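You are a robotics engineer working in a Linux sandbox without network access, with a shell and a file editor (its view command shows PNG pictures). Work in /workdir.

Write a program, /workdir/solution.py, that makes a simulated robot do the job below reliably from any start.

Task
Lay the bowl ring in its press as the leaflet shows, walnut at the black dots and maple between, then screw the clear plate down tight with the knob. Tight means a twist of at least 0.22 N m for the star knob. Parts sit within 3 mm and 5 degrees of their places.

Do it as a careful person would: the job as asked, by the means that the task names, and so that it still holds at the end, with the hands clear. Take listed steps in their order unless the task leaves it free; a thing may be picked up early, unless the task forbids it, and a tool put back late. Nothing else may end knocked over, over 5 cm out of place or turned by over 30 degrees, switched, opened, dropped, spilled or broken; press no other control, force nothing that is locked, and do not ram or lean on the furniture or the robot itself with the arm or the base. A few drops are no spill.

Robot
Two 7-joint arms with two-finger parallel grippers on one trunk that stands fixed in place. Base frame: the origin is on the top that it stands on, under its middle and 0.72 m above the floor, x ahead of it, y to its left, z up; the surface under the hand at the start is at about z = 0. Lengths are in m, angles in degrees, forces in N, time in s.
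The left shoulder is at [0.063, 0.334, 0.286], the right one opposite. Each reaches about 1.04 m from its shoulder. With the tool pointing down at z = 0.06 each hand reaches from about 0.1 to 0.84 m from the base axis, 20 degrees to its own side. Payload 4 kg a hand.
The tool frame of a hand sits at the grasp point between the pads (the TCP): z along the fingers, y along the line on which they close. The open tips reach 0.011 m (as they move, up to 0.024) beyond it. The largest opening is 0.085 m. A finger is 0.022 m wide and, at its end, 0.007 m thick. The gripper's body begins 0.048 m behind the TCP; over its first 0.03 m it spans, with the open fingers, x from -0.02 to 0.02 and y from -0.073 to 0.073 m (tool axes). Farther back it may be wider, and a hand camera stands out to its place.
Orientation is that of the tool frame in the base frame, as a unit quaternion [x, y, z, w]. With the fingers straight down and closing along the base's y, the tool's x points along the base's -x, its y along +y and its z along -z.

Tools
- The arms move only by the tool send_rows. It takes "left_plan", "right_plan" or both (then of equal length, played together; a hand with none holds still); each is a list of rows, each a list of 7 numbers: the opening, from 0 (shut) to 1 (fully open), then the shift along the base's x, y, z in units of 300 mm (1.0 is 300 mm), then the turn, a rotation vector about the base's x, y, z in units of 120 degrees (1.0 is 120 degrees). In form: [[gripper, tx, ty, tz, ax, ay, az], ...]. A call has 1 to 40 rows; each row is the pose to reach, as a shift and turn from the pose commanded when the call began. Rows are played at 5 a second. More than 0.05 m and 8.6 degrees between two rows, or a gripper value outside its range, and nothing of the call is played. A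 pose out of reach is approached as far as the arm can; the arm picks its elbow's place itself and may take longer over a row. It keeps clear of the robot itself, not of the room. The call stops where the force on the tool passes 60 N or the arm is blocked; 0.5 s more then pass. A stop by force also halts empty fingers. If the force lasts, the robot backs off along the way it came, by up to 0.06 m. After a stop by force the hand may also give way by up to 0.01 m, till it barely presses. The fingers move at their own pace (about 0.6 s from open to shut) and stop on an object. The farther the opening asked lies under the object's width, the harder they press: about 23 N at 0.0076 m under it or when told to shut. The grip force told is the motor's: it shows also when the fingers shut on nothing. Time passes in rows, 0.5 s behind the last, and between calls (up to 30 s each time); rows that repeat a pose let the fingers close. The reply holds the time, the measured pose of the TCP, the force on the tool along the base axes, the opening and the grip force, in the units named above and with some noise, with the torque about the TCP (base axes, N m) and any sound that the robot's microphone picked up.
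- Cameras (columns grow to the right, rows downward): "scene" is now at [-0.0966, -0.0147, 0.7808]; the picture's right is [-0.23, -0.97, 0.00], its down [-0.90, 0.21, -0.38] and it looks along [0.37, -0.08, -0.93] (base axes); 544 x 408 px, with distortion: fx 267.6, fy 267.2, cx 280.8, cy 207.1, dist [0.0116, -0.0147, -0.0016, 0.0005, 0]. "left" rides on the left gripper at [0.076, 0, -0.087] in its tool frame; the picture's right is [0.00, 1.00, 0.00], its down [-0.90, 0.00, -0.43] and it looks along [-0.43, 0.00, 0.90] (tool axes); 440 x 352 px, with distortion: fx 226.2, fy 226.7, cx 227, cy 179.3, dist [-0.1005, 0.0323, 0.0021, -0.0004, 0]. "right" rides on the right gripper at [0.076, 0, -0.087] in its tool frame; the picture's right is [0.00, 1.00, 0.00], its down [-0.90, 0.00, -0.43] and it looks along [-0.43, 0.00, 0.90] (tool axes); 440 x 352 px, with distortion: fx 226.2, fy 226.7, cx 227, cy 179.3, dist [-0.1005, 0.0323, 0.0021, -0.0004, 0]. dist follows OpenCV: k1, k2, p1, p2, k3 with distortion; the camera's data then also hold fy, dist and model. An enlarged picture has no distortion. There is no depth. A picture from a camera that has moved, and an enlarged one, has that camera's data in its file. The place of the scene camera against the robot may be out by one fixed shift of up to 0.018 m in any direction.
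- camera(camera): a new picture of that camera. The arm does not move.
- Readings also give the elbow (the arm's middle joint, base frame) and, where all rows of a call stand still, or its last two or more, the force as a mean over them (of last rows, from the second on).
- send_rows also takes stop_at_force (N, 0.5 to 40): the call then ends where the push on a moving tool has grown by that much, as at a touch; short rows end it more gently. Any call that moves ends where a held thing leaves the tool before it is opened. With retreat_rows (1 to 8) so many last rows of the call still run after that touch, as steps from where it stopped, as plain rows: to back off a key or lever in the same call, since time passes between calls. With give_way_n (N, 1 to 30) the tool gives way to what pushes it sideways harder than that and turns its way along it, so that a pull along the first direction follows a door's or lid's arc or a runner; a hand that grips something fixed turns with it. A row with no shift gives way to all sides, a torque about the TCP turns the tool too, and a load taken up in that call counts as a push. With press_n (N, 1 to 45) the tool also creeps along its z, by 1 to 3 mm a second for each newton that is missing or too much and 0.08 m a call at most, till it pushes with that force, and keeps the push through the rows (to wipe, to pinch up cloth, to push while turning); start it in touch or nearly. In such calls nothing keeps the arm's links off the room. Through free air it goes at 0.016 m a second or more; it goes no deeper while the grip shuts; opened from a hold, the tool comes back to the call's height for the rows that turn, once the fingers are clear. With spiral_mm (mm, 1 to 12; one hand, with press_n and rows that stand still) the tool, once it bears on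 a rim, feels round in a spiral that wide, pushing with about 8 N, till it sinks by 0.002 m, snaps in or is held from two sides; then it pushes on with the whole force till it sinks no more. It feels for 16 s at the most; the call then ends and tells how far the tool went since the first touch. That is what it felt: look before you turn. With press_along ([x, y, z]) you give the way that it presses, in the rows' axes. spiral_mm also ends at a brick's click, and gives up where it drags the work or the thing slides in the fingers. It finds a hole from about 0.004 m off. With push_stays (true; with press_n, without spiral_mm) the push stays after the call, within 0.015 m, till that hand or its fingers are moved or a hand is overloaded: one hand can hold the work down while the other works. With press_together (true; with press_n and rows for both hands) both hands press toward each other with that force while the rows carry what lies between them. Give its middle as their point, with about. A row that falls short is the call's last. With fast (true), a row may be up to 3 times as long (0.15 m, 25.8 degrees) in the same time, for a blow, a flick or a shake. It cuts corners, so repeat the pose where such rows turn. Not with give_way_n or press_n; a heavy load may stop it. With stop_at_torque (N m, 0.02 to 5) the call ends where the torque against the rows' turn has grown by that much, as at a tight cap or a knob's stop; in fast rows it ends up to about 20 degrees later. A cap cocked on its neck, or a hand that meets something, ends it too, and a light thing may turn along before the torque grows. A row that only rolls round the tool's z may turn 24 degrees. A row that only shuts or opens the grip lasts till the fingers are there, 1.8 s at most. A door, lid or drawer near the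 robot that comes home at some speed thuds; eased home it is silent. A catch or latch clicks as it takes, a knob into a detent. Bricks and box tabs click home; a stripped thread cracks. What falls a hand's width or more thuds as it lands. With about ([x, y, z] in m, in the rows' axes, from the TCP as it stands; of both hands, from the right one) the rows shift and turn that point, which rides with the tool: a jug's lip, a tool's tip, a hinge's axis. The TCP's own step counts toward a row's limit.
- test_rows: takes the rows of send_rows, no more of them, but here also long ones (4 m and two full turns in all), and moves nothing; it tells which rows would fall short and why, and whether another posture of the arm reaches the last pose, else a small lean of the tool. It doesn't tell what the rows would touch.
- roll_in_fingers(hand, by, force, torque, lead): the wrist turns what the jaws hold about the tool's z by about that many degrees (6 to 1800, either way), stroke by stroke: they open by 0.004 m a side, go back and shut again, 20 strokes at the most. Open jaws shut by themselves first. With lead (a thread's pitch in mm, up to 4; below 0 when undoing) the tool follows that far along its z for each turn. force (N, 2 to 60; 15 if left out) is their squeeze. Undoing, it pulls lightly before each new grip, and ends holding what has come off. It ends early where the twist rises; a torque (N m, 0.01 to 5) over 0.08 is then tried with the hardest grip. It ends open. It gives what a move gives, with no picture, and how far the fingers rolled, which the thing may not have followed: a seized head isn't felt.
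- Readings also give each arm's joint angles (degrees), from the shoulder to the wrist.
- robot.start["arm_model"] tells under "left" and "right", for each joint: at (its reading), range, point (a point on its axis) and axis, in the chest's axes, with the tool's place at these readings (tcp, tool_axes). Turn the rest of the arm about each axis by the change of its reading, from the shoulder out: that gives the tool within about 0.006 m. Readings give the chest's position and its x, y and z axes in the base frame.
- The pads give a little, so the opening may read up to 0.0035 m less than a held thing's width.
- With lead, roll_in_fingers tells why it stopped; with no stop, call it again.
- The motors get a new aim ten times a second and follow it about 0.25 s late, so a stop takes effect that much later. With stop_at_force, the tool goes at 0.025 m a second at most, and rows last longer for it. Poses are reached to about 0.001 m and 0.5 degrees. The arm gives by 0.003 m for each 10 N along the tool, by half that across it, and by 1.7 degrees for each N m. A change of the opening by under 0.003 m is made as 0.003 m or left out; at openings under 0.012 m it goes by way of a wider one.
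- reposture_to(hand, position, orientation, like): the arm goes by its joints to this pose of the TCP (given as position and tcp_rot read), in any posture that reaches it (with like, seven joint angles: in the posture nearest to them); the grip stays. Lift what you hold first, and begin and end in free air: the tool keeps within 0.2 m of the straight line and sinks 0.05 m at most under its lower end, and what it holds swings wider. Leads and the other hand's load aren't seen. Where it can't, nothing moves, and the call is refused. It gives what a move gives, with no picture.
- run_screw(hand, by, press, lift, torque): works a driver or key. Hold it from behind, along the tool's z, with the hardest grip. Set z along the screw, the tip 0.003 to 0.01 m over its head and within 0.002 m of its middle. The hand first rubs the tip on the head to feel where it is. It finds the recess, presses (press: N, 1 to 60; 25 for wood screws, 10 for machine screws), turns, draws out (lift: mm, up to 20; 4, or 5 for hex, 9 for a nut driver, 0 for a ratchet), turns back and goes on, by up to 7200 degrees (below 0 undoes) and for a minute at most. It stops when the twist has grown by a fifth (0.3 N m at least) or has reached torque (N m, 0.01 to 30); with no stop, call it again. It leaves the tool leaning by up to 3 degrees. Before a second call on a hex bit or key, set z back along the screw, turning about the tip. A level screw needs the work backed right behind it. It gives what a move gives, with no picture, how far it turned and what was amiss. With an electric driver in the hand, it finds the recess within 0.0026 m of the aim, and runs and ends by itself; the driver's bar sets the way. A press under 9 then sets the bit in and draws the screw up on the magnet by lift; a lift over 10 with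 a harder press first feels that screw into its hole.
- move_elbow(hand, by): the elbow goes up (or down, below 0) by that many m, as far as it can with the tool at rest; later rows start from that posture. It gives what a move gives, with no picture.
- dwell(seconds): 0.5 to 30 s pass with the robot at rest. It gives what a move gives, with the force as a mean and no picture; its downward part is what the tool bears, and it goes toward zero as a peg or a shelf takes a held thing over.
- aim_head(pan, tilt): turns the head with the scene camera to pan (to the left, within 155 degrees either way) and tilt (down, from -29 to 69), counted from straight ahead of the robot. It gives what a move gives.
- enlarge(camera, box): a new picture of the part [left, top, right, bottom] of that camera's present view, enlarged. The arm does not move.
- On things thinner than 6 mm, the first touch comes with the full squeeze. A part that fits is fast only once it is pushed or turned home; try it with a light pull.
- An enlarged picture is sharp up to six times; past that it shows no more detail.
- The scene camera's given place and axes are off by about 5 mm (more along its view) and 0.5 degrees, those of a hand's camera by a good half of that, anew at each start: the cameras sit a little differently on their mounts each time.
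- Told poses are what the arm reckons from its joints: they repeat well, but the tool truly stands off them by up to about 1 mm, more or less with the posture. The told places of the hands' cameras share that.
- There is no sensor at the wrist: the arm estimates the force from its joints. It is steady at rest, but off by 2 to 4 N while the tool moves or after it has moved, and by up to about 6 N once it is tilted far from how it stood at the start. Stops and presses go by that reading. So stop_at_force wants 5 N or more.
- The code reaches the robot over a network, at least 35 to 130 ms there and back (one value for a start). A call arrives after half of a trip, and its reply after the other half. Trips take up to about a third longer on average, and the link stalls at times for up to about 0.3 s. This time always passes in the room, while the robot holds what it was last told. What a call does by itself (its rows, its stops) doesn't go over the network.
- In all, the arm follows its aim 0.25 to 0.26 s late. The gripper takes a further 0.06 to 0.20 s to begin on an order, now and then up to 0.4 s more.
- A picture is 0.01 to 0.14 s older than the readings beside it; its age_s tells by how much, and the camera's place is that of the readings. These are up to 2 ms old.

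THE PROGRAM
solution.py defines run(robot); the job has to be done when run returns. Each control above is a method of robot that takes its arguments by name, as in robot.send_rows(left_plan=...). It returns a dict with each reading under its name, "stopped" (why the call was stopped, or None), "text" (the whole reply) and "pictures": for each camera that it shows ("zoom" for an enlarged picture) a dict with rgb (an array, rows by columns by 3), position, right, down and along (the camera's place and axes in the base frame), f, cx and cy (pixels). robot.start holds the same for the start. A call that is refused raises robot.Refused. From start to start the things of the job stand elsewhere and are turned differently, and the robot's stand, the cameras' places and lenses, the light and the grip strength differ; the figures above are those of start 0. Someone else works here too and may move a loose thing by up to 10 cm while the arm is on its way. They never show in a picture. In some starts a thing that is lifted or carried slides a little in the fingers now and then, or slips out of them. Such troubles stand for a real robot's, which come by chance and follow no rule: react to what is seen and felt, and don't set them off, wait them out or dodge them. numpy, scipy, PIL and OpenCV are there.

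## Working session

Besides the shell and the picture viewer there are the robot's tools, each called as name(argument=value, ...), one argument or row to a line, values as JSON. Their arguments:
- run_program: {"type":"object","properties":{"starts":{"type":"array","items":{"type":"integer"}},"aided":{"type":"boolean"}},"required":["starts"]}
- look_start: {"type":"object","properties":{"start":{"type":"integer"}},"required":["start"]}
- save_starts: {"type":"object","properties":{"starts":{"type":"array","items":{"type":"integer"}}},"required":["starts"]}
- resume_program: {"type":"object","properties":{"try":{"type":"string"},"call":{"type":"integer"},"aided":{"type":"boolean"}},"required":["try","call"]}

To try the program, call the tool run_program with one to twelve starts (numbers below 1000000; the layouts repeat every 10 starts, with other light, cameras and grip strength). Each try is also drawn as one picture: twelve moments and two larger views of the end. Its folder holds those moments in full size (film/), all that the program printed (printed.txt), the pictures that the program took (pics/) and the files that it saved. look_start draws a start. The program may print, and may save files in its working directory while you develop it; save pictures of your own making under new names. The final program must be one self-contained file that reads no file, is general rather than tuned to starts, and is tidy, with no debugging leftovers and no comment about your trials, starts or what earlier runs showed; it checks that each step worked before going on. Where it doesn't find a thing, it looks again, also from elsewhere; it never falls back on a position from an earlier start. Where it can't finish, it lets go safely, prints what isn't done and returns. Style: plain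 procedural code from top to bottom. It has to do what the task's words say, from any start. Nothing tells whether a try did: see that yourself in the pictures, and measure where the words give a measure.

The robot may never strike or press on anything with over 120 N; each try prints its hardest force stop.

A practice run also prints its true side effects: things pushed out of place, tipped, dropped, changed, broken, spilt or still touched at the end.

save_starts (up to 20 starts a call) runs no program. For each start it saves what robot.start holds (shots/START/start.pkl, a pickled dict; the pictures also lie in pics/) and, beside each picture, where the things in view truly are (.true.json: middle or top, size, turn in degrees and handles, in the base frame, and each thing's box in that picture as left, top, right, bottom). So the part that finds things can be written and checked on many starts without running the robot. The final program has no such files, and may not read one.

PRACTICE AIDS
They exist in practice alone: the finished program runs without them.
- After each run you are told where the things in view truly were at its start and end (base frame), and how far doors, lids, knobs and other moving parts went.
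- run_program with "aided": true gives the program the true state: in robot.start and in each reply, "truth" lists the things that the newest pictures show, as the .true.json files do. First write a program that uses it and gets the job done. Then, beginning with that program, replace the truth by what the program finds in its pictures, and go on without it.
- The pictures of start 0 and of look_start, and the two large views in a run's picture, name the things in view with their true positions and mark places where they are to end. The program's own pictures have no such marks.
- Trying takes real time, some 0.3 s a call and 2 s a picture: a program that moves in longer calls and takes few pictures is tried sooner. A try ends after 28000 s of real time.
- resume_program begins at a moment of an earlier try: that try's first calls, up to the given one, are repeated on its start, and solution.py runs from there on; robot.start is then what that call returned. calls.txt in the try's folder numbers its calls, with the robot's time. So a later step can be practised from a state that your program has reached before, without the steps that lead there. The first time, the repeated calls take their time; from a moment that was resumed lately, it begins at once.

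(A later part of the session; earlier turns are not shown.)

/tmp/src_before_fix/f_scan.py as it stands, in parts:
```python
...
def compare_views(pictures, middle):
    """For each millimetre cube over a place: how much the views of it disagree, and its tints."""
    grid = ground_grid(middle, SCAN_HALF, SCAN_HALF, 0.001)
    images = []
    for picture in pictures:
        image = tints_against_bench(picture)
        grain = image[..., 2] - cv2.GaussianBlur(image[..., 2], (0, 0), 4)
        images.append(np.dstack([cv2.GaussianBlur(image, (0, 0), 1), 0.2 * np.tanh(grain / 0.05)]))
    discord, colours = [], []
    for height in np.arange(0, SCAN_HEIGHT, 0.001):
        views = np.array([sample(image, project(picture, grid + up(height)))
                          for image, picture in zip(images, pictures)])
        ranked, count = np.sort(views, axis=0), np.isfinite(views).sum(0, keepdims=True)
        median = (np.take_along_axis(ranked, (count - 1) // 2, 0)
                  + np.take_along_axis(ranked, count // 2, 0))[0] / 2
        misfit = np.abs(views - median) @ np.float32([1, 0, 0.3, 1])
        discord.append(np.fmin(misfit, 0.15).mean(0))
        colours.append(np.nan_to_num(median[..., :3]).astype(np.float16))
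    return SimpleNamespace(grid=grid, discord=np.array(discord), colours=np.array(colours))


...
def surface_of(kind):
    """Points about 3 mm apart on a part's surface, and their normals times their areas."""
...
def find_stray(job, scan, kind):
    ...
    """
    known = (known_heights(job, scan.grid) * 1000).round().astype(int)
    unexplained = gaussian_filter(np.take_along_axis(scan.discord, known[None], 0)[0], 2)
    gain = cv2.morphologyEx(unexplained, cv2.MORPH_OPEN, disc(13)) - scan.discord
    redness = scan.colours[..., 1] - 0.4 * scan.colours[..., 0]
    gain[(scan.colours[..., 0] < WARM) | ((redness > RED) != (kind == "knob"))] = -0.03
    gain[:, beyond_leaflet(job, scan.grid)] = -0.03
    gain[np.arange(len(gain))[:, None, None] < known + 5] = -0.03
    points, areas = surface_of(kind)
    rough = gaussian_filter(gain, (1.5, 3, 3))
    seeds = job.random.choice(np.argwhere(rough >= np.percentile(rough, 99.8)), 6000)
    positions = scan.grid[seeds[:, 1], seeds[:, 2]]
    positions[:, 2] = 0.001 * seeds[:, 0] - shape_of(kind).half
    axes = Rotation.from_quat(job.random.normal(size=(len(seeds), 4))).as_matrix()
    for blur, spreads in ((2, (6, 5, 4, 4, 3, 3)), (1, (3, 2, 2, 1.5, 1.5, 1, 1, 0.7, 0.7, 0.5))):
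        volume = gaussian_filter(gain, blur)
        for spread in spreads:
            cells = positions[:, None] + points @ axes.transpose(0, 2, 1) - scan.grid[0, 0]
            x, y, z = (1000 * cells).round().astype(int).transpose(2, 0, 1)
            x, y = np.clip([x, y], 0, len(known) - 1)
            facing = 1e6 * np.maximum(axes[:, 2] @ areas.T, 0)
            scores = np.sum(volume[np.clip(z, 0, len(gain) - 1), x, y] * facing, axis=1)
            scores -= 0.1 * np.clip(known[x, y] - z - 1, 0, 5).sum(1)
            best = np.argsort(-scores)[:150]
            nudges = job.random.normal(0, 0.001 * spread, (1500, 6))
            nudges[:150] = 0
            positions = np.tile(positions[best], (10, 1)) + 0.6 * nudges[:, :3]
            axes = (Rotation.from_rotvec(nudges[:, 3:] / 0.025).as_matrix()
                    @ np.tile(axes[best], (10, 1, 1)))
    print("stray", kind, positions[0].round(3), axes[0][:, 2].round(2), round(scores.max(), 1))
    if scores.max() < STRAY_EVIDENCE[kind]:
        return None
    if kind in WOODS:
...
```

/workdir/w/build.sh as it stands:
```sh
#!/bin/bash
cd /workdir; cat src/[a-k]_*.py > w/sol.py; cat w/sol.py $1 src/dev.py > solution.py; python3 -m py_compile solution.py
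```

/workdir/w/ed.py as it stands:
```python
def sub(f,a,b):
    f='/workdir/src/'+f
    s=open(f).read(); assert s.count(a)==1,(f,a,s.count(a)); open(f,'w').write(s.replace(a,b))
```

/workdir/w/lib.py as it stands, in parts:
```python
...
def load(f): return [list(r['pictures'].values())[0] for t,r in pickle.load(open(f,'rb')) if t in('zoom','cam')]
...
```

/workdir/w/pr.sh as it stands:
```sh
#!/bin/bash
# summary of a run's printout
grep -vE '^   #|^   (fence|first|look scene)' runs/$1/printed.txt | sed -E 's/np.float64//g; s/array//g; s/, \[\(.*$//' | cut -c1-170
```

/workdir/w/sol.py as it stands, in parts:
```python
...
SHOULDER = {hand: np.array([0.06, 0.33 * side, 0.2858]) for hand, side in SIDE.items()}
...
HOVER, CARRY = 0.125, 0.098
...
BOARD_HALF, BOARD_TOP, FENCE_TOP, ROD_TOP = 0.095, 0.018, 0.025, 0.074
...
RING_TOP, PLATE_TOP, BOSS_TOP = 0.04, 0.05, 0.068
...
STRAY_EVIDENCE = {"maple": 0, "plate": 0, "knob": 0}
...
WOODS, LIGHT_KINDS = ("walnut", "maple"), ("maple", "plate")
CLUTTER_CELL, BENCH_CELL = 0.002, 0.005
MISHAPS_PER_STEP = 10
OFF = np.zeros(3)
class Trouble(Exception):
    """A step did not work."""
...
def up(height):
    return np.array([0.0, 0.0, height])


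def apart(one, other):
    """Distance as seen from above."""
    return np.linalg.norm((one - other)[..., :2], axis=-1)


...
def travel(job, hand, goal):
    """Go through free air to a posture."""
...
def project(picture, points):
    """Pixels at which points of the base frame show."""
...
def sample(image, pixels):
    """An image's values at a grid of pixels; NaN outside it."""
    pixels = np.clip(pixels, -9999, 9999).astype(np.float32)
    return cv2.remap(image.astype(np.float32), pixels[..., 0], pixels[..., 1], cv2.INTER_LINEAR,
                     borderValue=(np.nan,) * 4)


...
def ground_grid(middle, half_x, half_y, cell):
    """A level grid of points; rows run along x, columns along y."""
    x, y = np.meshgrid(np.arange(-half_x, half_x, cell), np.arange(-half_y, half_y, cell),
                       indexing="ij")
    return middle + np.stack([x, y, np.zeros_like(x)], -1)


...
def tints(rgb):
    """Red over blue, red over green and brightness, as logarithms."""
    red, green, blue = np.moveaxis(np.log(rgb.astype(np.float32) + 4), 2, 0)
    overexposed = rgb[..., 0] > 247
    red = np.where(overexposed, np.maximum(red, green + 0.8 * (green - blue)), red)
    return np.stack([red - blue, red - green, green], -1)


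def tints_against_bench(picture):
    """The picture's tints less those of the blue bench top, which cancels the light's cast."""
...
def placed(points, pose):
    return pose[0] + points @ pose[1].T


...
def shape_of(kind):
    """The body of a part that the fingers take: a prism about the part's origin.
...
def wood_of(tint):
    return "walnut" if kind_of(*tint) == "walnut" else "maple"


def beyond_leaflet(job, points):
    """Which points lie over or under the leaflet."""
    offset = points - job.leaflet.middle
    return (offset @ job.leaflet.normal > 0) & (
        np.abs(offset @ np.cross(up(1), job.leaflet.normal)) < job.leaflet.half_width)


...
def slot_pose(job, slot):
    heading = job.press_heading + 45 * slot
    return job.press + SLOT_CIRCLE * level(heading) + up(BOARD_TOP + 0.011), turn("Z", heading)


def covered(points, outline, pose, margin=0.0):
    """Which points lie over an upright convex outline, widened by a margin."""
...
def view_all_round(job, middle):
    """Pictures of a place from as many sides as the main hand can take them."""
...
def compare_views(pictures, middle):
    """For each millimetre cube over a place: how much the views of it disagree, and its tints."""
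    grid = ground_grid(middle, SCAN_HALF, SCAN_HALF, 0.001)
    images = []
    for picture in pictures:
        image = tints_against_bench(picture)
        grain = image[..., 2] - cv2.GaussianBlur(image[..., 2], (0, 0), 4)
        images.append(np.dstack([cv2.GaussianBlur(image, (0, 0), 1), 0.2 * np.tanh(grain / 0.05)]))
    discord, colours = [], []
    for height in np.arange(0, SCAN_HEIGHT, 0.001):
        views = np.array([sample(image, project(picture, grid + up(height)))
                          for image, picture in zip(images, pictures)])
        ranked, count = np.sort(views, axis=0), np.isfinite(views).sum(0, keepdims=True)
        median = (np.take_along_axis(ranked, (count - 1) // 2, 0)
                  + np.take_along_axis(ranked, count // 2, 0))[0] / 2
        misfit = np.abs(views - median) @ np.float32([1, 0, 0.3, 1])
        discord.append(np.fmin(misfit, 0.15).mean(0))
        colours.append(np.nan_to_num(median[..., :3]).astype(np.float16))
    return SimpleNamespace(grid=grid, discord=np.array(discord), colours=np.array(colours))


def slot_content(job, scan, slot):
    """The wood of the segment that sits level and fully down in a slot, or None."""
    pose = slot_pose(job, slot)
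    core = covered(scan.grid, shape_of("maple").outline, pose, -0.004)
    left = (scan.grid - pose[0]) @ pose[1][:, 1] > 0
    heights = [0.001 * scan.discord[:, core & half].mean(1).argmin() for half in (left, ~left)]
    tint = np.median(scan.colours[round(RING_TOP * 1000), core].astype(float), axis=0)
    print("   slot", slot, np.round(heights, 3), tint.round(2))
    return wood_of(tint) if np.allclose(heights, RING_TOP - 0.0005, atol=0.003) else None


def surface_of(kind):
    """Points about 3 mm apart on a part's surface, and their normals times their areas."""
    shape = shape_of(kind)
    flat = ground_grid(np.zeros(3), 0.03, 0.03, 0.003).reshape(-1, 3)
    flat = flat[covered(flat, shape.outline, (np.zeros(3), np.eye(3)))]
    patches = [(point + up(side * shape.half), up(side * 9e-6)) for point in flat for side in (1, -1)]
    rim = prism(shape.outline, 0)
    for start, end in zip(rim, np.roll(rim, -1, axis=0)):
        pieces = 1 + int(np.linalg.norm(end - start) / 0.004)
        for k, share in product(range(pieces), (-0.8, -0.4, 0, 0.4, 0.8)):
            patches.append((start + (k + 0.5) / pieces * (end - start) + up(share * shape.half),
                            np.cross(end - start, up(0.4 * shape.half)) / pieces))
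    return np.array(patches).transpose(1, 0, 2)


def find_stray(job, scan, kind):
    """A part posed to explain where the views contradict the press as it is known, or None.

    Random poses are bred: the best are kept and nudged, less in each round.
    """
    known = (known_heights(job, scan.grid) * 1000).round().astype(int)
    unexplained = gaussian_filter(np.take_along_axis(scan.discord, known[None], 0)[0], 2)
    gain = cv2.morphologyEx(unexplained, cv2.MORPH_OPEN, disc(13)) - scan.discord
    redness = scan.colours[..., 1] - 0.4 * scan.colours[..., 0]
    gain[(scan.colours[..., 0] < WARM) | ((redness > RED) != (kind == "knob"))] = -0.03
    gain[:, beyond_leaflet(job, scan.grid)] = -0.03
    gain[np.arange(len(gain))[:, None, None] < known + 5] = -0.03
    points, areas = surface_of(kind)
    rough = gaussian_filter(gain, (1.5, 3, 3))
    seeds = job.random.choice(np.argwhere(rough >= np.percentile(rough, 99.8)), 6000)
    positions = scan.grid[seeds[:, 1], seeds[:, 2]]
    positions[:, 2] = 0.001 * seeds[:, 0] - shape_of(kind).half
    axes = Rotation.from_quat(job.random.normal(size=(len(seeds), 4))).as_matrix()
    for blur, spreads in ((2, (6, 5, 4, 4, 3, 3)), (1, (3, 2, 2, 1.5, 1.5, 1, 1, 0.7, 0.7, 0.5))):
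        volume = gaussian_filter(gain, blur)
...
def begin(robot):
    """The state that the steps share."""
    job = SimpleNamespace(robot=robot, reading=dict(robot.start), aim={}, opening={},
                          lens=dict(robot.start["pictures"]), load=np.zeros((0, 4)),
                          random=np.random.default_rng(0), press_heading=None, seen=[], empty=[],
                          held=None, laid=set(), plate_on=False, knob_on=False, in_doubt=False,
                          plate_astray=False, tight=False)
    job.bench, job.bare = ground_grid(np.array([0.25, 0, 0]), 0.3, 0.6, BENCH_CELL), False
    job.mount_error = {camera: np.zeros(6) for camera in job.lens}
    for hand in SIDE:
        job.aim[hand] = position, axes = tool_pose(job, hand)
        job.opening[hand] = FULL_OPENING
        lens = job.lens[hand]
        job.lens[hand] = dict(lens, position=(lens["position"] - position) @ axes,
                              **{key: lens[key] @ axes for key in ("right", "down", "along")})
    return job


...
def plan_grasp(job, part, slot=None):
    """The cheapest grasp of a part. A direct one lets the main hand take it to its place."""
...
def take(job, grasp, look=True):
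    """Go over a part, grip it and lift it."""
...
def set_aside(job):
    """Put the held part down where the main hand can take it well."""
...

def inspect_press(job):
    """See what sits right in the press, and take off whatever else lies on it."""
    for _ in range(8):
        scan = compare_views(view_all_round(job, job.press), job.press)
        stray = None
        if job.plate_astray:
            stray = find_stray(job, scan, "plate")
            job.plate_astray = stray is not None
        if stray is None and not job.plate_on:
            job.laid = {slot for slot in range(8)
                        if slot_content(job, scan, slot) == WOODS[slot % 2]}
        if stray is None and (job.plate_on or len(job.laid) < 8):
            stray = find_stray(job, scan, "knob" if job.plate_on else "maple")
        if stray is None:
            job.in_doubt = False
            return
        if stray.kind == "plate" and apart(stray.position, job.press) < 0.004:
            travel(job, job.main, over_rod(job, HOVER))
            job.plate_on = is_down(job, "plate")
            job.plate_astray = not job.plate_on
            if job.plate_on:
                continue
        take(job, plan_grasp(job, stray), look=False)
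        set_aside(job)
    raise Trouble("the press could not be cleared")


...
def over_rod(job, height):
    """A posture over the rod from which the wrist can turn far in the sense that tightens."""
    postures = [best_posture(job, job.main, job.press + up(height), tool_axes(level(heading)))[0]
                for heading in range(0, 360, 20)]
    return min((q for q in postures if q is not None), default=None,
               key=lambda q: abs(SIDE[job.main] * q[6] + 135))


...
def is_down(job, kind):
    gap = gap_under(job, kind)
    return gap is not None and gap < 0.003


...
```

```bash
cd /workdir && w/pr.sh 028_start13 | grep -v look | head -70; cat w/lp.py w/scans.py w/t16.py; grep -n "enlarge" runs/028_start13/printed.txt | tail -12
```

```text
calibrated 4 [0.15938, 0.19924, -0.08087, 0.00537, -0.00189, -0.00103, -0.00195, 0.00257, 0.00049] 0.89
grasp walnut right 26 [ 0.3   0.95 -0.  ] 0.028 False 4.8 15.3
   set aside at [ 0.31  -0.08   0.011] [0. 0. 1.]
grasp walnut right 0 [-0.78 -0.63  0.  ] 0.028 True 0.0 2.5
   depth 0.0069
grasp walnut right 0 [-0.94 -0.33 -0.  ] 0.028 True 0.0 4.4
   depth 0.007
grasp walnut right 0 [-0.84 -0.54  0.  ] 0.028 True 0.0 4.4
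   depth 0.0069
grasp walnut right 0 [-0.91  0.42  0.  ] 0.028 True 0.0 1.7
   depth 0.0071
grasp maple right 0 [ 0.92 -0.38 -0.  ] 0.028 True 0.0 1.4
   depth 0.0072
grasp maple right 13 [-0.42 -0.91 -0.  ] 0.028 False 0.0 17.3
   set aside at [ 0.15  -0.04   0.011] [0. 0. 1.]
grasp maple right -26 [0.31 0.95 0.  ] 0.028 True 0.0 6.1
   depth 0.0072
grasp maple right 0 [-0.09 -1.    0.  ] 0.028 True 0.0 2.0
   depth 0.0071
Mishap: the maple lies out of reach.
grasp maple left 39 [-0.88 -0.48  0.  ] 0.028 False 0.0 12.1
   set aside at [0.25  0.04  0.011] [0. 0. 1.]
grasp maple right 0 [ 0.63 -0.78 -0.  ] 0.028 True 0.0 2.3
   depth 0.007
   slot 0 [0.041 0.041] [ 0.78  0.41 -0.32]
   slot 1 [0.041 0.041] [0.6  0.23 0.66]
   slot 2 [0.041 0.041] [ 0.78  0.42 -0.25]
   slot 3 [0.041 0.041] [0.63 0.24 0.52]
   slot 4 [0.041 0.041] [ 0.72  0.4  -0.32]
   slot 5 [0.041 0.041] [0.62 0.24 0.52]
   slot 6 [0.004 0.002] [ 0.67  0.37 -0.27]
   slot 7 [0.041 0.041] [0.65 0.24 0.49]
stray maple [0.089 0.319 0.015] [-1.   -0.    0.03] 13.9
Mishap: the maple lies out of reach.
   slot 0 [0.04 0.04] [ 0.79  0.42 -0.32]
   slot 1 [0.041 0.041] [0.6  0.23 0.66]
   slot 2 [0.042 0.041] [ 0.78  0.42 -0.25]
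   slot 3 [0.041 0.041] [0.63 0.24 0.52]
   slot 4 [0.04 0.04] [ 0.72  0.4  -0.32]
   slot 5 [0.04  0.041] [0.62 0.24 0.5 ]
   slot 6 [0.007 0.002] [ 0.68  0.38 -0.27]
   slot 7 [0.041 0.041] [0.66 0.25 0.49]
stray maple [0.089 0.316 0.017] [-1.    0.01  0.08] 17.2
Mishap: the maple lies out of reach.
   slot 0 [0.041 0.041] [ 0.79  0.42 -0.32]
   slot 1 [0.041 0.041] [0.6  0.24 0.66]
   slot 2 [0.041 0.041] [ 0.78  0.42 -0.25]
   slot 3 [0.041 0.041] [0.63 0.24 0.51]
   slot 4 [0.041 0.041] [ 0.72  0.4  -0.32]
   slot 5 [0.041 0.041] [0.62 0.24 0.52]
   slot 6 [0.001 0.077] [ 0.68  0.37 -0.27]
   slot 7 [0.041 0.041] [0.65 0.25 0.49]
stray maple [0.09  0.314 0.016] [-1.   -0.04  0.  ] 13.9
Mishap: the maple lies out of reach.
   slot 0 [0.04 0.04] [ 0.79  0.42 -0.33]
   slot 1 [0.04 0.04] [0.6  0.24 0.66]
   slot 2 [0.04 0.04] [ 0.78  0.43 -0.25]
   slot 3 [0.04  0.041] [0.63 0.24 0.52]
   slot 4 [0.04 0.04] [ 0.72  0.4  -0.33]
   slot 5 [0.04 0.04] [0.62 0.24 0.5 ]
   slot 6 [0.006 0.003] [ 0.68  0.37 -0.28]
   slot 7 [0.041 0.04 ] [0.65 0.24 0.49]
stray maple [0.089 0.314 0.015] [ 1.    0.   -0.02] 15.1
Mishap: the maple lies out of reach.
   slot 0 [0.041 0.04 ] [ 0.79  0.42 -0.32]
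   slot 1 [0.04 0.04] [0.6  0.23 0.66]
   slot 2 [0.041 0.041] [ 0.78  0.42 -0.25]
   slot 3 [0.041 0.041] [0.63 0.24 0.52]
   slot 4 [0.04 0.04] [ 0.72  0.4  -0.32]
   slot 5 [0.04 0.04] [0.62 0.24 0.52]
import sys,pickle,cv2,numpy as np
# lp.py run cols scale idx...
L=pickle.load(open(f'runs/{sys.argv[1]}/log.pkl','rb'))
cols=int(sys.argv[2]); sc=float(sys.argv[3]); ims=[]
for i in map(int,sys.argv[4:]):
    for k,p in L[i][2]['pictures'].items():
        im=cv2.resize(p['rgb'],(int(440*sc),int(352*sc)),interpolation=cv2.INTER_AREA if sc<1 else cv2.INTER_CUBIC)
        im=(255*(im/255)**0.8).astype(np.uint8); cv2.putText(im,str(i),(5,25),0,0.8,(255,255,0),2); ims.append(im)
while len(ims)%cols: ims.append(ims[0]*0)
cv2.imwrite('w/a.png',np.vstack([np.hstack(ims[k:k+cols]) for k in range(0,len(ims),cols)])[...,::-1])
# collect all-round scans from runs into w/scans/<run>_<n>.pkl
import sys,pickle,os,re; sys.path.insert(0,'w')
from sol import *
os.makedirs('w/scans',exist_ok=True)
for run_ in sys.argv[1:]:
    L=pickle.load(open(f'runs/{run_}/log.pkl','rb')); lines=open(f'runs/{run_}/printed.txt').read().split('\n')
    line=[l for l in lines if l.startswith('calibrated')][0]; found=np.array(eval(line[line.index('['):line.index(']')+1]))
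    job=begin(SimpleNamespace(start=L[0][2])); survey(job)
    for k,l in enumerate(lines):
        if l.startswith('   slot 0'):
            ids=[]; j=k-1
            while re.match(r'\s+#\d+ (enlarge|repos)',lines[j]):
                if 'enlarge' in lines[j]: ids.append(int(lines[j].split()[0][1:]))
                j-=1
            pics=[remounted(L[i][2]['pictures']['zoom'],found[3:]) for i in ids[::-1]]
            pickle.dump((found,pics,job.leaflet),open(f'w/scans/{run_}_{ids[0]}.pkl','wb')); print(run_,ids)
import sys,pickle,glob,io,contextlib; sys.path.insert(0,'w')
import sol
from sol import *
sol.STRAY_EVIDENCE['maple']=-99
for f in sys.argv[1:] or sorted(glob.glob('w/scans/*.pkl')):
    found,pics,leaf=pickle.load(open(f,'rb'))
    job=SimpleNamespace(press=np.array([*found[:2],0]),press_heading=found[2],laid=set(),plate_on=False,random=np.random.default_rng(0),leaflet=leaf)
    scan=compare_views(pics,job.press)
    with contextlib.redirect_stdout(io.StringIO()): job.laid={k for k in range(8) if slot_content(job,scan,k)}
    print(f,job.laid); D=scan.discord
    for sol.BLUR,sol.OPEN in ((1,9),(1,13),(2,13),(2,17)):
        scan.discord=D.copy(); print(sol.BLUR,sol.OPEN,end=': ')
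        for it in range(3 if '014' in f else 1):
            s=find_stray(job,scan,'maple')
            scan.discord[:,apart(scan.grid,s.position)<0.033]=0.15
482:   #335 enlarge 
485:   #338 enlarge 
487:   #340 enlarge 
489:   #342 enlarge 
492:   #345 enlarge 
494:   #347 enlarge 
507:   #350 enlarge 
509:   #352 enlarge 
512:   #355 enlarge 
514:   #357 enlarge 
516:   #359 enlarge 
519:   #362 enlarge 
```

View /workdir/runs/028_start13/film.png

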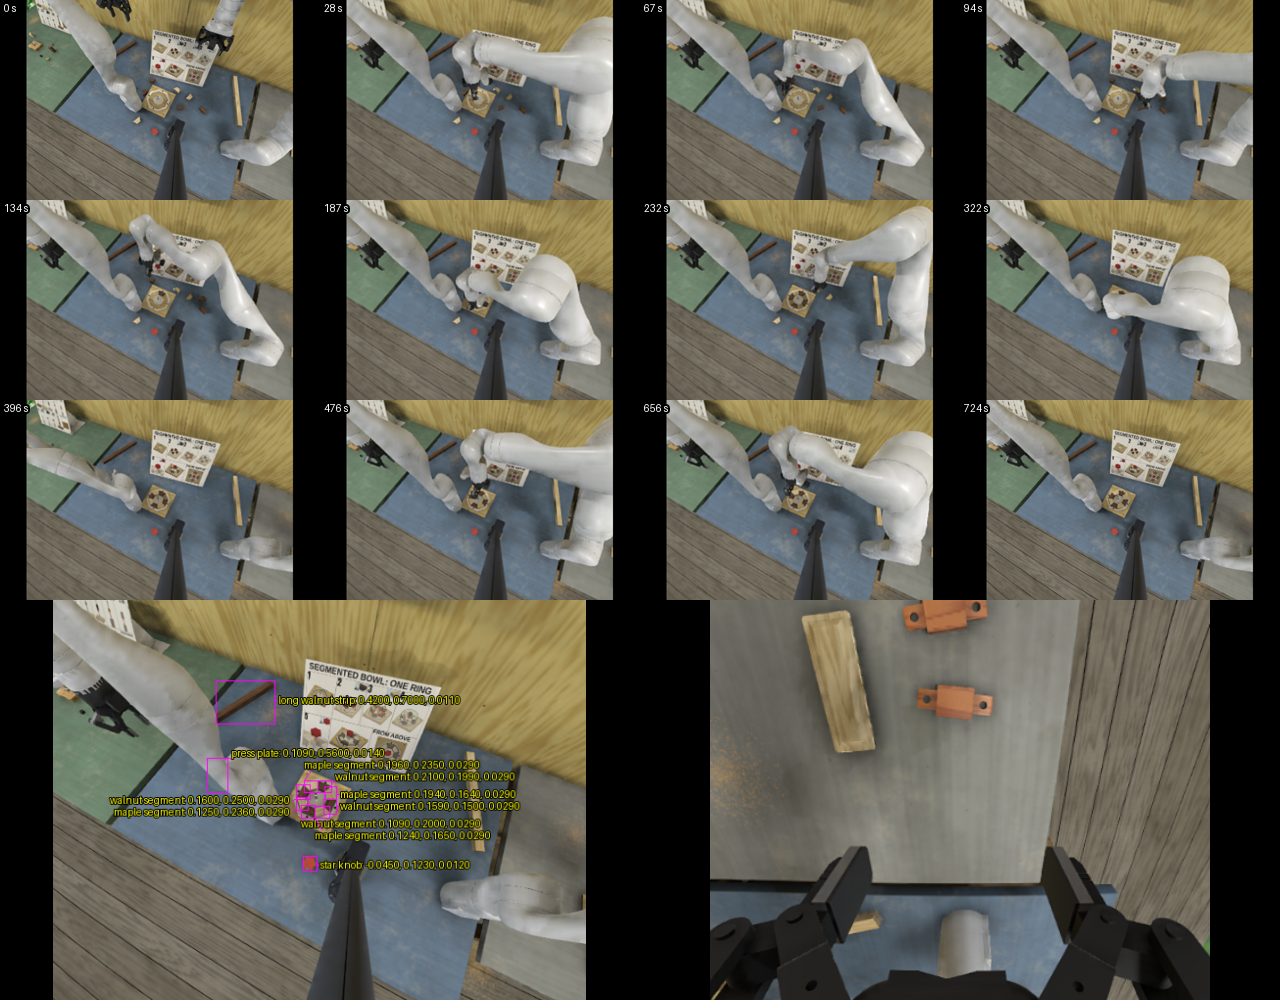

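```bash
cd /workdir && python3 w/lp.py 028_start13 3 1.2 350 352 355 357 359 362 && python3 w/scans.py 028_start13 025_start2 025_start6 025_start3 024_start1 024_start0; ls w/scans
```

```text
028_start13 [242, 239, 237, 235, 232, 230]
028_start13 [257, 255, 252, 250, 248, 245]
028_start13 [272, 269, 267, 265, 262, 260]
028_start13 [287, 285, 282, 280, 278, 275]
028_start13 [302, 299, 297, 295, 292, 290]
028_start13 [317, 315, 312, 310, 308, 305]
028_start13 [332, 329, 327, 325, 322, 320]
028_start13 [347, 345, 342, 340, 338, 335]
028_start13 [362, 359, 357, 355, 352, 350]
025_start2 [159, 157, 155, 153, 151, 149]
025_start2 [255, 253, 251, 249, 247, 245]
025_start2 [292, 290, 288, 286, 284, 282]
025_start6 [252, 250, 248, 246, 244, 242]
024_start1 [255, 253, 251, 249, 247, 245]
024_start0 [220, 218, 216, 214, 212, 210]
024_start0 [240, 238, 236, 234, 232, 230]
014_start4_135.pkl
017_start5_162.pkl
017_start5_189.pkl
017_start5_215.pkl
017_start5_335.pkl
017_start5_432.pkl
017_start5_45.pkl
017_start5_66.pkl
017_start5_87.pkl
024_start0_220.pkl
024_start0_240.pkl
024_start1_255.pkl
025_start2_159.pkl
025_start2_255.pkl
025_start2_292.pkl
025_start6_252.pkl
028_start13_242.pkl
028_start13_257.pkl
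028_start13_272.pkl
028_start13_287.pkl
028_start13_302.pkl
028_start13_317.pkl
028_start13_332.pkl
028_start13_347.pkl
028_start13_362.pkl
```

View /workdir/w/a.png

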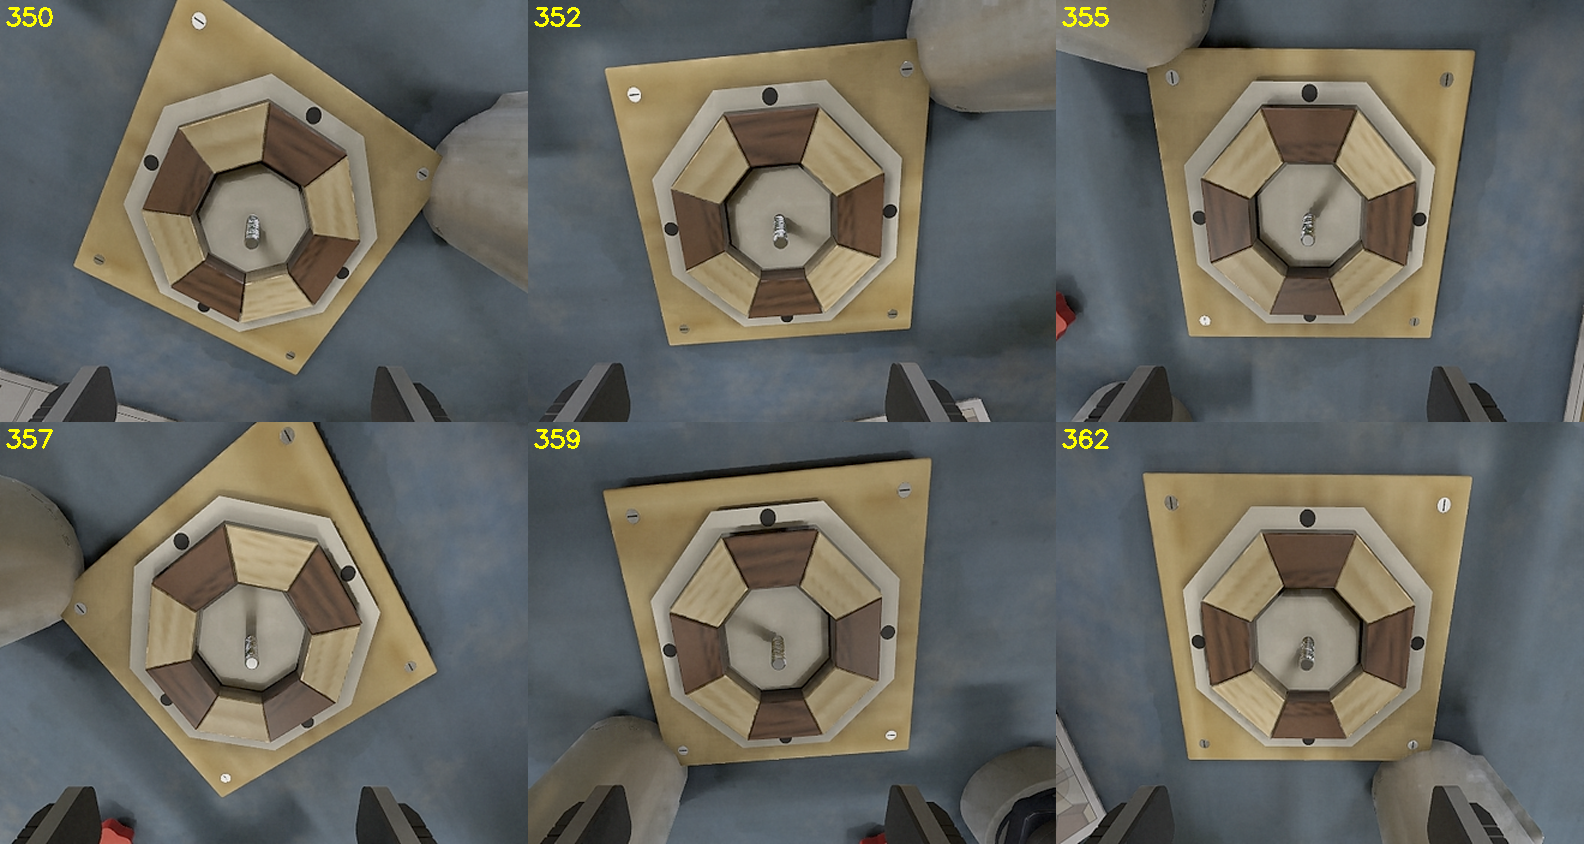

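```bash
cd /workdir && cat > w/t21.py <<'E'
import sys,pickle,glob,io,contextlib; sys.path.insert(0,'w')
from sol import *
import sol
def agreement(job,pics,slot,heights,shrink=0.003):
    pose=slot_pose(job,slot)
    grid=ground_grid(np.zeros(3),0.016,0.028,0.0007)
    core=covered(grid,shape_of('maple').outline,(np.zeros(3),np.eye(3)),-shrink)
    pts=placed(grid,(pose[0]*[1,1,0],pose[1]))
    out=[]
    for h in heights:
        v=np.array([sample(im,project(p,pts+up(h)))[core] for im,p in pics])
        v=np.nan_to_num(v); v-=v.mean(1,keepdims=True); v/=np.linalg.norm(v,axis=1,keepdims=True)+1e-9
        c=v@v.T; out.append(c[np.triu_indices(len(v),1)].mean())
    return np.array(out)
H=np.arange(0,0.07,0.001)
for f in sorted(glob.glob('w/scans/*.pkl')):
    if '028' in f and not ('242' in f or '362' in f): continue
    found,pics,leaf=pickle.load(open(f,'rb'))
    job=SimpleNamespace(press=np.array([*found[:2],0]),press_heading=found[2])
    ims=[]
    for p in pics:
        g=tints(p['rgb'])[...,2]; g=cv2.GaussianBlur(g,(0,0),1)-cv2.GaussianBlur(g,(0,0),4)
        ims.append((np.tanh(g/0.05),p))
    s=''
    for slot in range(8):
        a=agreement(job,ims,slot,H); s+=f' {a.argmax():2d}:{a.max():.2f}/{a[37:44].max():.2f}'
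    print(f[8:-4].ljust(16),s)
E
python3 w/t21.py
```

```text
014_start4_135    39:0.69/0.69 24:0.56/0.11 42:0.72/0.72 40:0.91/0.91 39:0.80/0.80 18:0.77/-0.03 18:0.25/0.17 45:0.33/0.32
017_start5_162    40:0.41/0.41 23:0.67/0.10 40:0.74/0.74 21:0.76/0.15 40:0.74/0.74 18:0.72/0.06 21:0.75/0.01 24:0.62/0.11
017_start5_189    40:0.44/0.44 24:0.70/0.13 40:0.72/0.72 21:0.76/0.14 40:0.74/0.74 18:0.75/0.07 20:0.74/0.01 23:0.60/0.09
017_start5_215    40:0.46/0.46 24:0.64/0.09 40:0.76/0.76 21:0.75/0.13 40:0.76/0.76 17:0.73/0.03 20:0.76/-0.00 24:0.61/0.11
017_start5_335    40:0.51/0.51 40:0.91/0.91 40:0.79/0.79 40:0.94/0.94 39:0.78/0.78 40:0.94/0.94 40:0.61/0.61 40:0.90/0.90
017_start5_432    40:0.50/0.50 40:0.93/0.93 40:0.80/0.80 40:0.93/0.93 40:0.79/0.79 40:0.94/0.94 39:0.60/0.60 40:0.90/0.90
017_start5_45     24:0.72/0.05 22:0.71/0.05 22:0.67/0.01 20:0.75/-0.03 19:0.70/0.13 17:0.80/0.05 20:0.73/-0.01 23:0.59/0.05
017_start5_66     24:0.75/0.04 22:0.63/0.02 22:0.69/0.00 21:0.77/0.00 19:0.67/0.11 17:0.83/-0.01 19:0.77/-0.01 23:0.66/0.08
017_start5_87     24:0.74/0.06 22:0.68/0.02 22:0.72/0.01 21:0.76/-0.02 19:0.71/0.12 17:0.83/0.01 20:0.77/-0.01 23:0.64/0.05
024_start0_220    40:0.84/0.84 41:0.95/0.95 41:0.76/0.76 41:0.96/0.96 40:0.85/0.85 40:0.91/0.91 40:0.86/0.86 40:0.97/0.97
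024_start0_240    40:0.85/0.85 41:0.95/0.95 41:0.77/0.77 41:0.96/0.96 41:0.87/0.87 40:0.91/0.91 40:0.86/0.86 40:0.97/0.97
024_start1_255    40:0.65/0.65 41:0.91/0.91 41:0.67/0.67 40:0.85/0.85 41:0.85/0.85 41:0.93/0.93 41:0.77/0.77 41:0.92/0.92
025_start2_159    40:0.58/0.58 23:0.68/0.13 40:0.85/0.85 20:0.69/-0.03 40:0.85/0.85 21:0.63/-0.02 40:0.73/0.73 23:0.75/0.20
025_start2_255    40:0.58/0.58 41:0.91/0.91 40:0.85/0.85 41:0.95/0.95 40:0.87/0.87 40:0.94/0.94 40:0.68/0.68 23:0.75/0.25
025_start2_292    40:0.64/0.64 41:0.93/0.93 41:0.84/0.84 41:0.96/0.96 40:0.87/0.87 41:0.94/0.94 41:0.74/0.74 41:0.97/0.97
025_start6_252    41:0.64/0.64 41:0.95/0.95 41:0.56/0.56 41:0.87/0.87 41:0.87/0.87 41:0.88/0.88 40:0.75/0.75 41:0.87/0.87
028_start13_242   40:0.79/0.79 41:0.94/0.94 41:0.63/0.63 41:0.96/0.96 40:0.87/0.87 41:0.95/0.95 40:0.65/0.65 41:0.96/0.96
028_start13_362   40:0.78/0.78 40:0.93/0.93 40:0.64/0.64 40:0.95/0.95 40:0.86/0.86 40:0.95/0.95 40:0.69/0.69 40:0.95/0.95
```

```bash
cd /workdir && python3 - <<'E'
import sys; sys.path.insert(0,'w')
from ed import sub
s=open('src/f_scan.py').read()
a=s.index('def slot_content'); b=s.index('def surface_of')
s=s[:a]+'''def slot_content(job, scan, slot):
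    """The wood of the segment that sits fully down in a slot, or None.

    The views of what is in the slot show the same grain only at the height of its top.
    """
    core = scan.grid[covered(scan.grid, shape_of("maple").outline, slot_pose(job, slot), -0.003)]
    heights = np.arange(0.01, 0.07, 0.001)
    views = np.array([sample(image, project(picture, core + heights[:, None, None] * up(1)))
                      for image, picture in scan.views])
    grain = np.nan_to_num(views[..., 3])
    grain /= np.linalg.norm(grain, axis=2, keepdims=True) + 1e-9
    accord = (np.sum(grain.sum(0) ** 2, axis=1) / len(views) - 1) / (len(views) - 1)
    top = accord.argmax()
    tint = np.nanmedian(views[:, top, :, :3], axis=(0, 1))
    print("   slot", slot, heights[top].round(3), accord[top].round(2), tint.round(2))
    return wood_of(tint) if abs(heights[top] - RING_TOP) < 0.0025 and accord[top] > 0.2 else None


'''+s[b:]
open('src/f_scan.py','w').write(s)
sub('f_scan.py','''    return SimpleNamespace(grid=grid, discord=np.array(discord), colours=np.array(colours))''','''    return SimpleNamespace(grid=grid, discord=np.array(discord), colours=np.array(colours),
                           views=list(zip(images, pictures)))''')
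sub('f_scan.py','''    gain[:, beyond_leaflet(job, scan.grid)] = -0.03
''','''    ignored = beyond_leaflet(job, scan.grid)
    for column in (*SHOULDER.values(), np.zeros(3)):
        ignored |= apart(scan.grid, column) < 0.06
    ignored |= sum(apart(scan.grid, place) < 0.035 for place in job.missed) > 2
    gain[:, ignored] = -0.03
''')
sub('f_survey.py','plate_astray=False, tight=False)','plate_astray=False, missed=[], tight=False)')
s=open('src/h_lay.py').read()
a=s.index('def inspect_press')
s=s[:a]+'''def inspect_press(job):
    """See what sits right in the press, and take off a part that lies astray on it."""
    scan = compare_views(view_all_round(job, job.press), job.press)
    stray = find_stray(job, scan, "plate") if job.plate_astray else None
    job.plate_astray = stray is not None
    if stray is None and not job.plate_on:
        job.laid = {slot for slot in range(8) if slot_content(job, scan, slot) == WOODS[slot % 2]}
    if stray is None and (job.plate_on or len(job.laid) < 8):
        stray = find_stray(job, scan, "knob" if job.plate_on else "maple")
    if job.plate_astray and apart(stray.position, job.press) < 0.004:
        travel(job, job.main, over_rod(job, HOVER))
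        if is_down(job, "plate"):
            stray, job.plate_on, job.plate_astray = None, True, False
    job.in_doubt = stray is not None
    if job.in_doubt:
        job.missed.append(stray.position)
        take(job, plan_grasp(job, stray), look=False)
        job.missed.clear()
        set_aside(job)
        raise Trouble(f"the {stray.kind} lay astray on the press")


'''
open('src/h_lay.py','w').write(s)
sub('a_head.py','MISHAPS_PER_STEP = 10','MISHAPS_PER_STEP = 15')
E
w/build.sh src/x0.py; cat > w/t16.py <<'E'
import sys,pickle,glob,io,contextlib; sys.path.insert(0,'w')
import sol
from sol import *
sol.STRAY_EVIDENCE['maple']=-99
for f in sys.argv[1:] or sorted(glob.glob('w/scans/*.pkl')):
    found,pics,leaf=pickle.load(open(f,'rb'))
    job=SimpleNamespace(press=np.array([*found[:2],0]),press_heading=found[2],laid=set(),plate_on=False,random=np.random.default_rng(0),leaflet=leaf,missed=[])
    scan=compare_views(pics,job.press)
    o=io.StringIO()
    with contextlib.redirect_stdout(o): c=[slot_content(job,scan,k) for k in range(8)]
    job.laid={k for k in range(8) if c[k]==WOODS[k%2]}
    print(f[8:-4],''.join((x or '-')[0] for x in c),[l.split()[2:4] for l in o.getvalue().strip().split('\n')][::2]); print('     ',end='')
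    s=find_stray(job,scan,'maple')
E
rm w/scans/028_start13_{257,272,287,302,317,332,347}.pkl; python3 w/t16.py
```

```text
014_start4_135 w-wmw--- [['0.04', '0.67'], ['0.042', '0.71'], ['0.039', '0.78'], ['0.019', '0.32']]
     stray maple [0.225 0.11  0.036] [0.9  0.44 0.  ] 62.5
017_start5_162 w-w-w--- [['0.04', '0.3'], ['0.041', '0.63'], ['0.04', '0.64'], ['0.02', '0.61']]
     stray maple [0.34  0.024 0.013] [0.   0.01 1.  ] -1.3
017_start5_189 w-w-w--- [['0.04', '0.33'], ['0.041', '0.59'], ['0.04', '0.65'], ['0.019', '0.6']]
     stray maple [0.34  0.023 0.012] [-0. -0. -1.] -0.9
017_start5_215 w-w-w--- [['0.04', '0.35'], ['0.04', '0.63'], ['0.04', '0.66'], ['0.019', '0.63']]
     stray maple [0.337 0.022 0.012] [-0.   -0.01 -1.  ] -3.5
017_start5_335 wmwmwmwm [['0.04', '0.38'], ['0.04', '0.66'], ['0.04', '0.68'], ['0.04', '0.46']]
     stray maple [0.246 0.206 0.042] [-0.01  1.    0.01] -19.0
017_start5_432 wmwmwmwm [['0.04', '0.38'], ['0.04', '0.66'], ['0.04', '0.68'], ['0.039', '0.44']]
     stray maple [0.224 0.214 0.044] [ 0.15  0.99 -0.  ] -18.5
017_start5_45 -------- [['0.025', '0.52'], ['0.022', '0.52'], ['0.02', '0.64'], ['0.02', '0.6']]
     stray maple [0.355 0.03  0.01 ] [ 0.01 -0.01 -1.  ] 7.6
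017_start5_66 -------- [['0.025', '0.56'], ['0.021', '0.55'], ['0.021', '0.63'], ['0.018', '0.64']]
     stray maple [0.346 0.031 0.011] [ 0.01  0.   -1.  ] 5.6
017_start5_87 -------- [['0.024', '0.54'], ['0.023', '0.56'], ['0.021', '0.66'], ['0.02', '0.64']]
     stray maple [0.338 0.021 0.01 ] [ 0.02 -0.01 -1.  ] 2.4
024_start0_220 wmwmwmwm [['0.041', '0.81'], ['0.041', '0.71'], ['0.04', '0.78'], ['0.04', '0.83']]
     stray maple [ 0.154 -0.094  0.042] [-0.97  0.25 -0.  ] -10.7
024_start0_240 wmwmwmwm [['0.04', '0.83'], ['0.041', '0.72'], ['0.041', '0.79'], ['0.041', '0.83']]
     stray maple [ 0.157 -0.082  0.043] [ 1.    0.06 -0.  ] -18.1
024_start1_255 wmwmwmwm [['0.041', '0.61'], ['0.041', '0.64'], ['0.041', '0.82'], ['0.041', '0.75']]
     stray maple [0.243 0.206 0.042] [-0.01  1.   -0.  ] -17.8
025_start2_159 w-w-w-w- [['0.041', '0.53'], ['0.041', '0.79'], ['0.04', '0.81'], ['0.04', '0.63']]
     stray maple [ 0.201 -0.132  0.042] [-0.86 -0.51 -0.01] -18.0
025_start2_255 wmwmwmw- [['0.04', '0.51'], ['0.04', '0.79'], ['0.04', '0.82'], ['0.04', '0.62']]
     stray maple [ 0.211 -0.119  0.053] [-0.99 -0.13 -0.  ] -18.5
025_start2_292 wmwmwmwm [['0.041', '0.56'], ['0.041', '0.8'], ['0.041', '0.83'], ['0.041', '0.67']]
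     stray maple [ 0.205 -0.12   0.057] [ 0.24 -0.97 -0.  ] -18.6
025_start6_252 wmwmwmwm [['0.041', '0.5'], ['0.041', '0.45'], ['0.041', '0.78'], ['0.041', '0.67']]
     stray maple [0.205 0.256 0.042] [ 0.94 -0.33 -0.01] -13.7
028_start13_242 wmwmwmwm [['0.04', '0.76'], ['0.041', '0.6'], ['0.04', '0.83'], ['0.041', '0.59']]
     stray maple [0.158 0.15  0.064] [-0.63  0.78  0.  ] -2.8
028_start13_362 wmwmwmwm [['0.04', '0.76'], ['0.04', '0.61'], ['0.04', '0.82'], ['0.04', '0.62']]
     stray maple [0.158 0.151 0.064] [ 0.65 -0.76  0.01] -2.2
```

```bash
cd /workdir && python3 - <<'E'
import sys; sys.path.insert(0,'w')
from ed import sub
sub('f_scan.py','''        image = tints_against_bench(picture)
        grain = image[..., 2] - cv2.GaussianBlur(image[..., 2], (0, 0), 4)
        images.append(np.dstack([cv2.GaussianBlur(image, (0, 0), 1), 0.2 * np.tanh(grain / 0.05)]))
''','''        image = cv2.GaussianBlur(tints_against_bench(picture), (0, 0), 1)
        grain = image[..., 2] - cv2.GaussianBlur(image[..., 2], (0, 0), 4)
        images.append(np.dstack([image, 0.2 * np.tanh(grain / 0.05)]))
''')
E
w/build.sh src/x0.py; python3 w/t16.py
```

```text
014_start4_135 w-wmw--- [['0.039', '0.69'], ['0.042', '0.73'], ['0.039', '0.78'], ['0.018', '0.33']]
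     stray maple [0.225 0.11  0.036] [0.89 0.46 0.  ] 62.7
017_start5_162 w-w-w--- [['0.04', '0.39'], ['0.04', '0.75'], ['0.04', '0.74'], ['0.02', '0.79']]
     stray maple [0.34  0.006 0.014] [ 0.01 -0.   -1.  ] 2.4
017_start5_189 w-w-w--- [['0.04', '0.42'], ['0.04', '0.72'], ['0.04', '0.74'], ['0.02', '0.78']]
     stray maple [0.34  0.023 0.012] [-0.02 -0.    1.  ] -1.7
017_start5_215 w-w-w--- [['0.04', '0.44'], ['0.04', '0.77'], ['0.04', '0.76'], ['0.019', '0.8']]
     stray maple [0.339 0.022 0.014] [0.   0.02 1.  ] -5.3
017_start5_335 wmwmwmwm [['0.04', '0.5'], ['0.04', '0.8'], ['0.039', '0.78'], ['0.04', '0.62']]
     stray maple [0.246 0.205 0.042] [-0.08 -1.    0.  ] -18.7
017_start5_432 wmwmwmwm [['0.04', '0.49'], ['0.04', '0.81'], ['0.04', '0.79'], ['0.039', '0.61']]
     stray maple [0.228 0.202 0.051] [-0.84  0.54  0.  ] -18.5
017_start5_45 -------- [['0.023', '0.69'], ['0.022', '0.67'], ['0.019', '0.8'], ['0.02', '0.77']]
     stray maple [0.358 0.031 0.011] [-0.   -0.01 -1.  ] 9.2
017_start5_66 -------- [['0.024', '0.71'], ['0.021', '0.7'], ['0.02', '0.79'], ['0.019', '0.8']]
     stray maple [0.348 0.026 0.011] [-0.01 -0.    1.  ] 8.7
017_start5_87 -------- [['0.023', '0.71'], ['0.022', '0.71'], ['0.02', '0.81'], ['0.019', '0.8']]
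     stray maple [0.34  0.002 0.013] [-0.04  0.   -1.  ] 5.3
024_start0_220 wmwmwmwm [['0.04', '0.84'], ['0.041', '0.76'], ['0.04', '0.85'], ['0.04', '0.85']]
     stray maple [ 0.155 -0.093  0.042] [-0.95  0.32  0.02] -10.3
024_start0_240 wmwmwmwm [['0.04', '0.86'], ['0.041', '0.78'], ['0.041', '0.87'], ['0.04', '0.85']]
     stray maple [ 0.154 -0.092  0.041] [ 0.3  -0.95  0.  ] -17.8
024_start1_255 wmwmwmwm [['0.04', '0.63'], ['0.041', '0.67'], ['0.041', '0.84'], ['0.041', '0.77']]
     stray maple [0.254 0.206 0.042] [ 0.96 -0.29  0.  ] -17.1
025_start2_159 w-w-w-w- [['0.04', '0.58'], ['0.04', '0.85'], ['0.04', '0.85'], ['0.04', '0.73']]
     stray maple [ 0.213 -0.118  0.068] [0.72 0.69 0.  ] -18.5
025_start2_255 wmwmwmw- [['0.04', '0.58'], ['0.04', '0.85'], ['0.04', '0.87'], ['0.04', '0.67']]
     stray maple [ 0.208 -0.119  0.055] [-1.   -0.04 -0.  ] -18.5
025_start2_292 wmwmwmwm [['0.04', '0.63'], ['0.041', '0.85'], ['0.04', '0.87'], ['0.041', '0.74']]
     stray maple [ 0.202 -0.116  0.043] [-0.34  0.94  0.  ] -18.5
025_start6_252 wmwmwmwm [['0.041', '0.65'], ['0.041', '0.57'], ['0.041', '0.87'], ['0.04', '0.75']]
     stray maple [0.205 0.256 0.043] [-0.95  0.31  0.  ] -12.7
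028_start13_242 wmwmwmwm [['0.04', '0.76'], ['0.04', '0.62'], ['0.04', '0.86'], ['0.04', '0.66']]
     stray maple [0.102 0.254 0.042] [-0.96  0.26 -0.  ] -18.4
028_start13_362 wmwmwmwm [['0.04', '0.75'], ['0.04', '0.63'], ['0.04', '0.85'], ['0.04', '0.7']]
     stray maple [0.105 0.256 0.042] [ 0.31 -0.95 -0.01] -18.4
```

```bash
cd /workdir && python3 - <<'E'
import sys; sys.path.insert(0,'w')
from ed import sub
sub('f_scan.py','''            best = np.argsort(-scores)[:150]
''','''            scores -= 100 * (np.abs(positions - job.press)[:, :2].max(1) > farthest)
            best = np.argsort(-scores)[:150]
''')
sub('f_scan.py','''    points, areas = surface_of(kind)
''','''    points, areas = surface_of(kind)
    farthest = BOARD_HALF + shape_of(kind).radius / 2
''')
E
w/build.sh src/x0.py; python3 w/t16.py | grep stray
```

```text
     stray maple [0.225 0.11  0.036] [0.89 0.46 0.  ] 62.7
     stray maple [0.341 0.04  0.024] [ 0.11 -0.99  0.  ] -11.2
     stray maple [0.344 0.04  0.028] [-0.01  1.   -0.  ] -13.2
     stray maple [0.339 0.04  0.024] [-0.15  0.99  0.01] -14.9
     stray maple [0.246 0.205 0.042] [-0.08 -1.    0.  ] -18.7
     stray maple [0.228 0.202 0.051] [-0.84  0.54  0.  ] -18.5
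     stray maple [0.352 0.04  0.01 ] [-0.    0.02  1.  ] 2.1
     stray maple [0.34  0.04  0.013] [ 0.01  0.01 -1.  ] -2.2
     stray maple [0.341 0.04  0.025] [ 0.22 -0.98  0.  ] -11.2
     stray maple [ 0.155 -0.093  0.042] [-0.95  0.32  0.02] -10.3
     stray maple [ 0.154 -0.092  0.041] [ 0.3  -0.95  0.  ] -17.8
     stray maple [0.254 0.206 0.042] [ 0.96 -0.29  0.  ] -17.1
     stray maple [ 0.213 -0.118  0.068] [0.72 0.69 0.  ] -18.5
     stray maple [ 0.208 -0.119  0.055] [-1.   -0.04 -0.  ] -18.5
     stray maple [ 0.202 -0.116  0.043] [-0.34  0.94  0.  ] -18.5
     stray maple [0.205 0.256 0.043] [-0.95  0.31  0.  ] -12.7
     stray maple [0.102 0.254 0.042] [-0.96  0.26 -0.  ] -18.4
     stray maple [0.105 0.256 0.042] [ 0.31 -0.95 -0.01] -18.4
```

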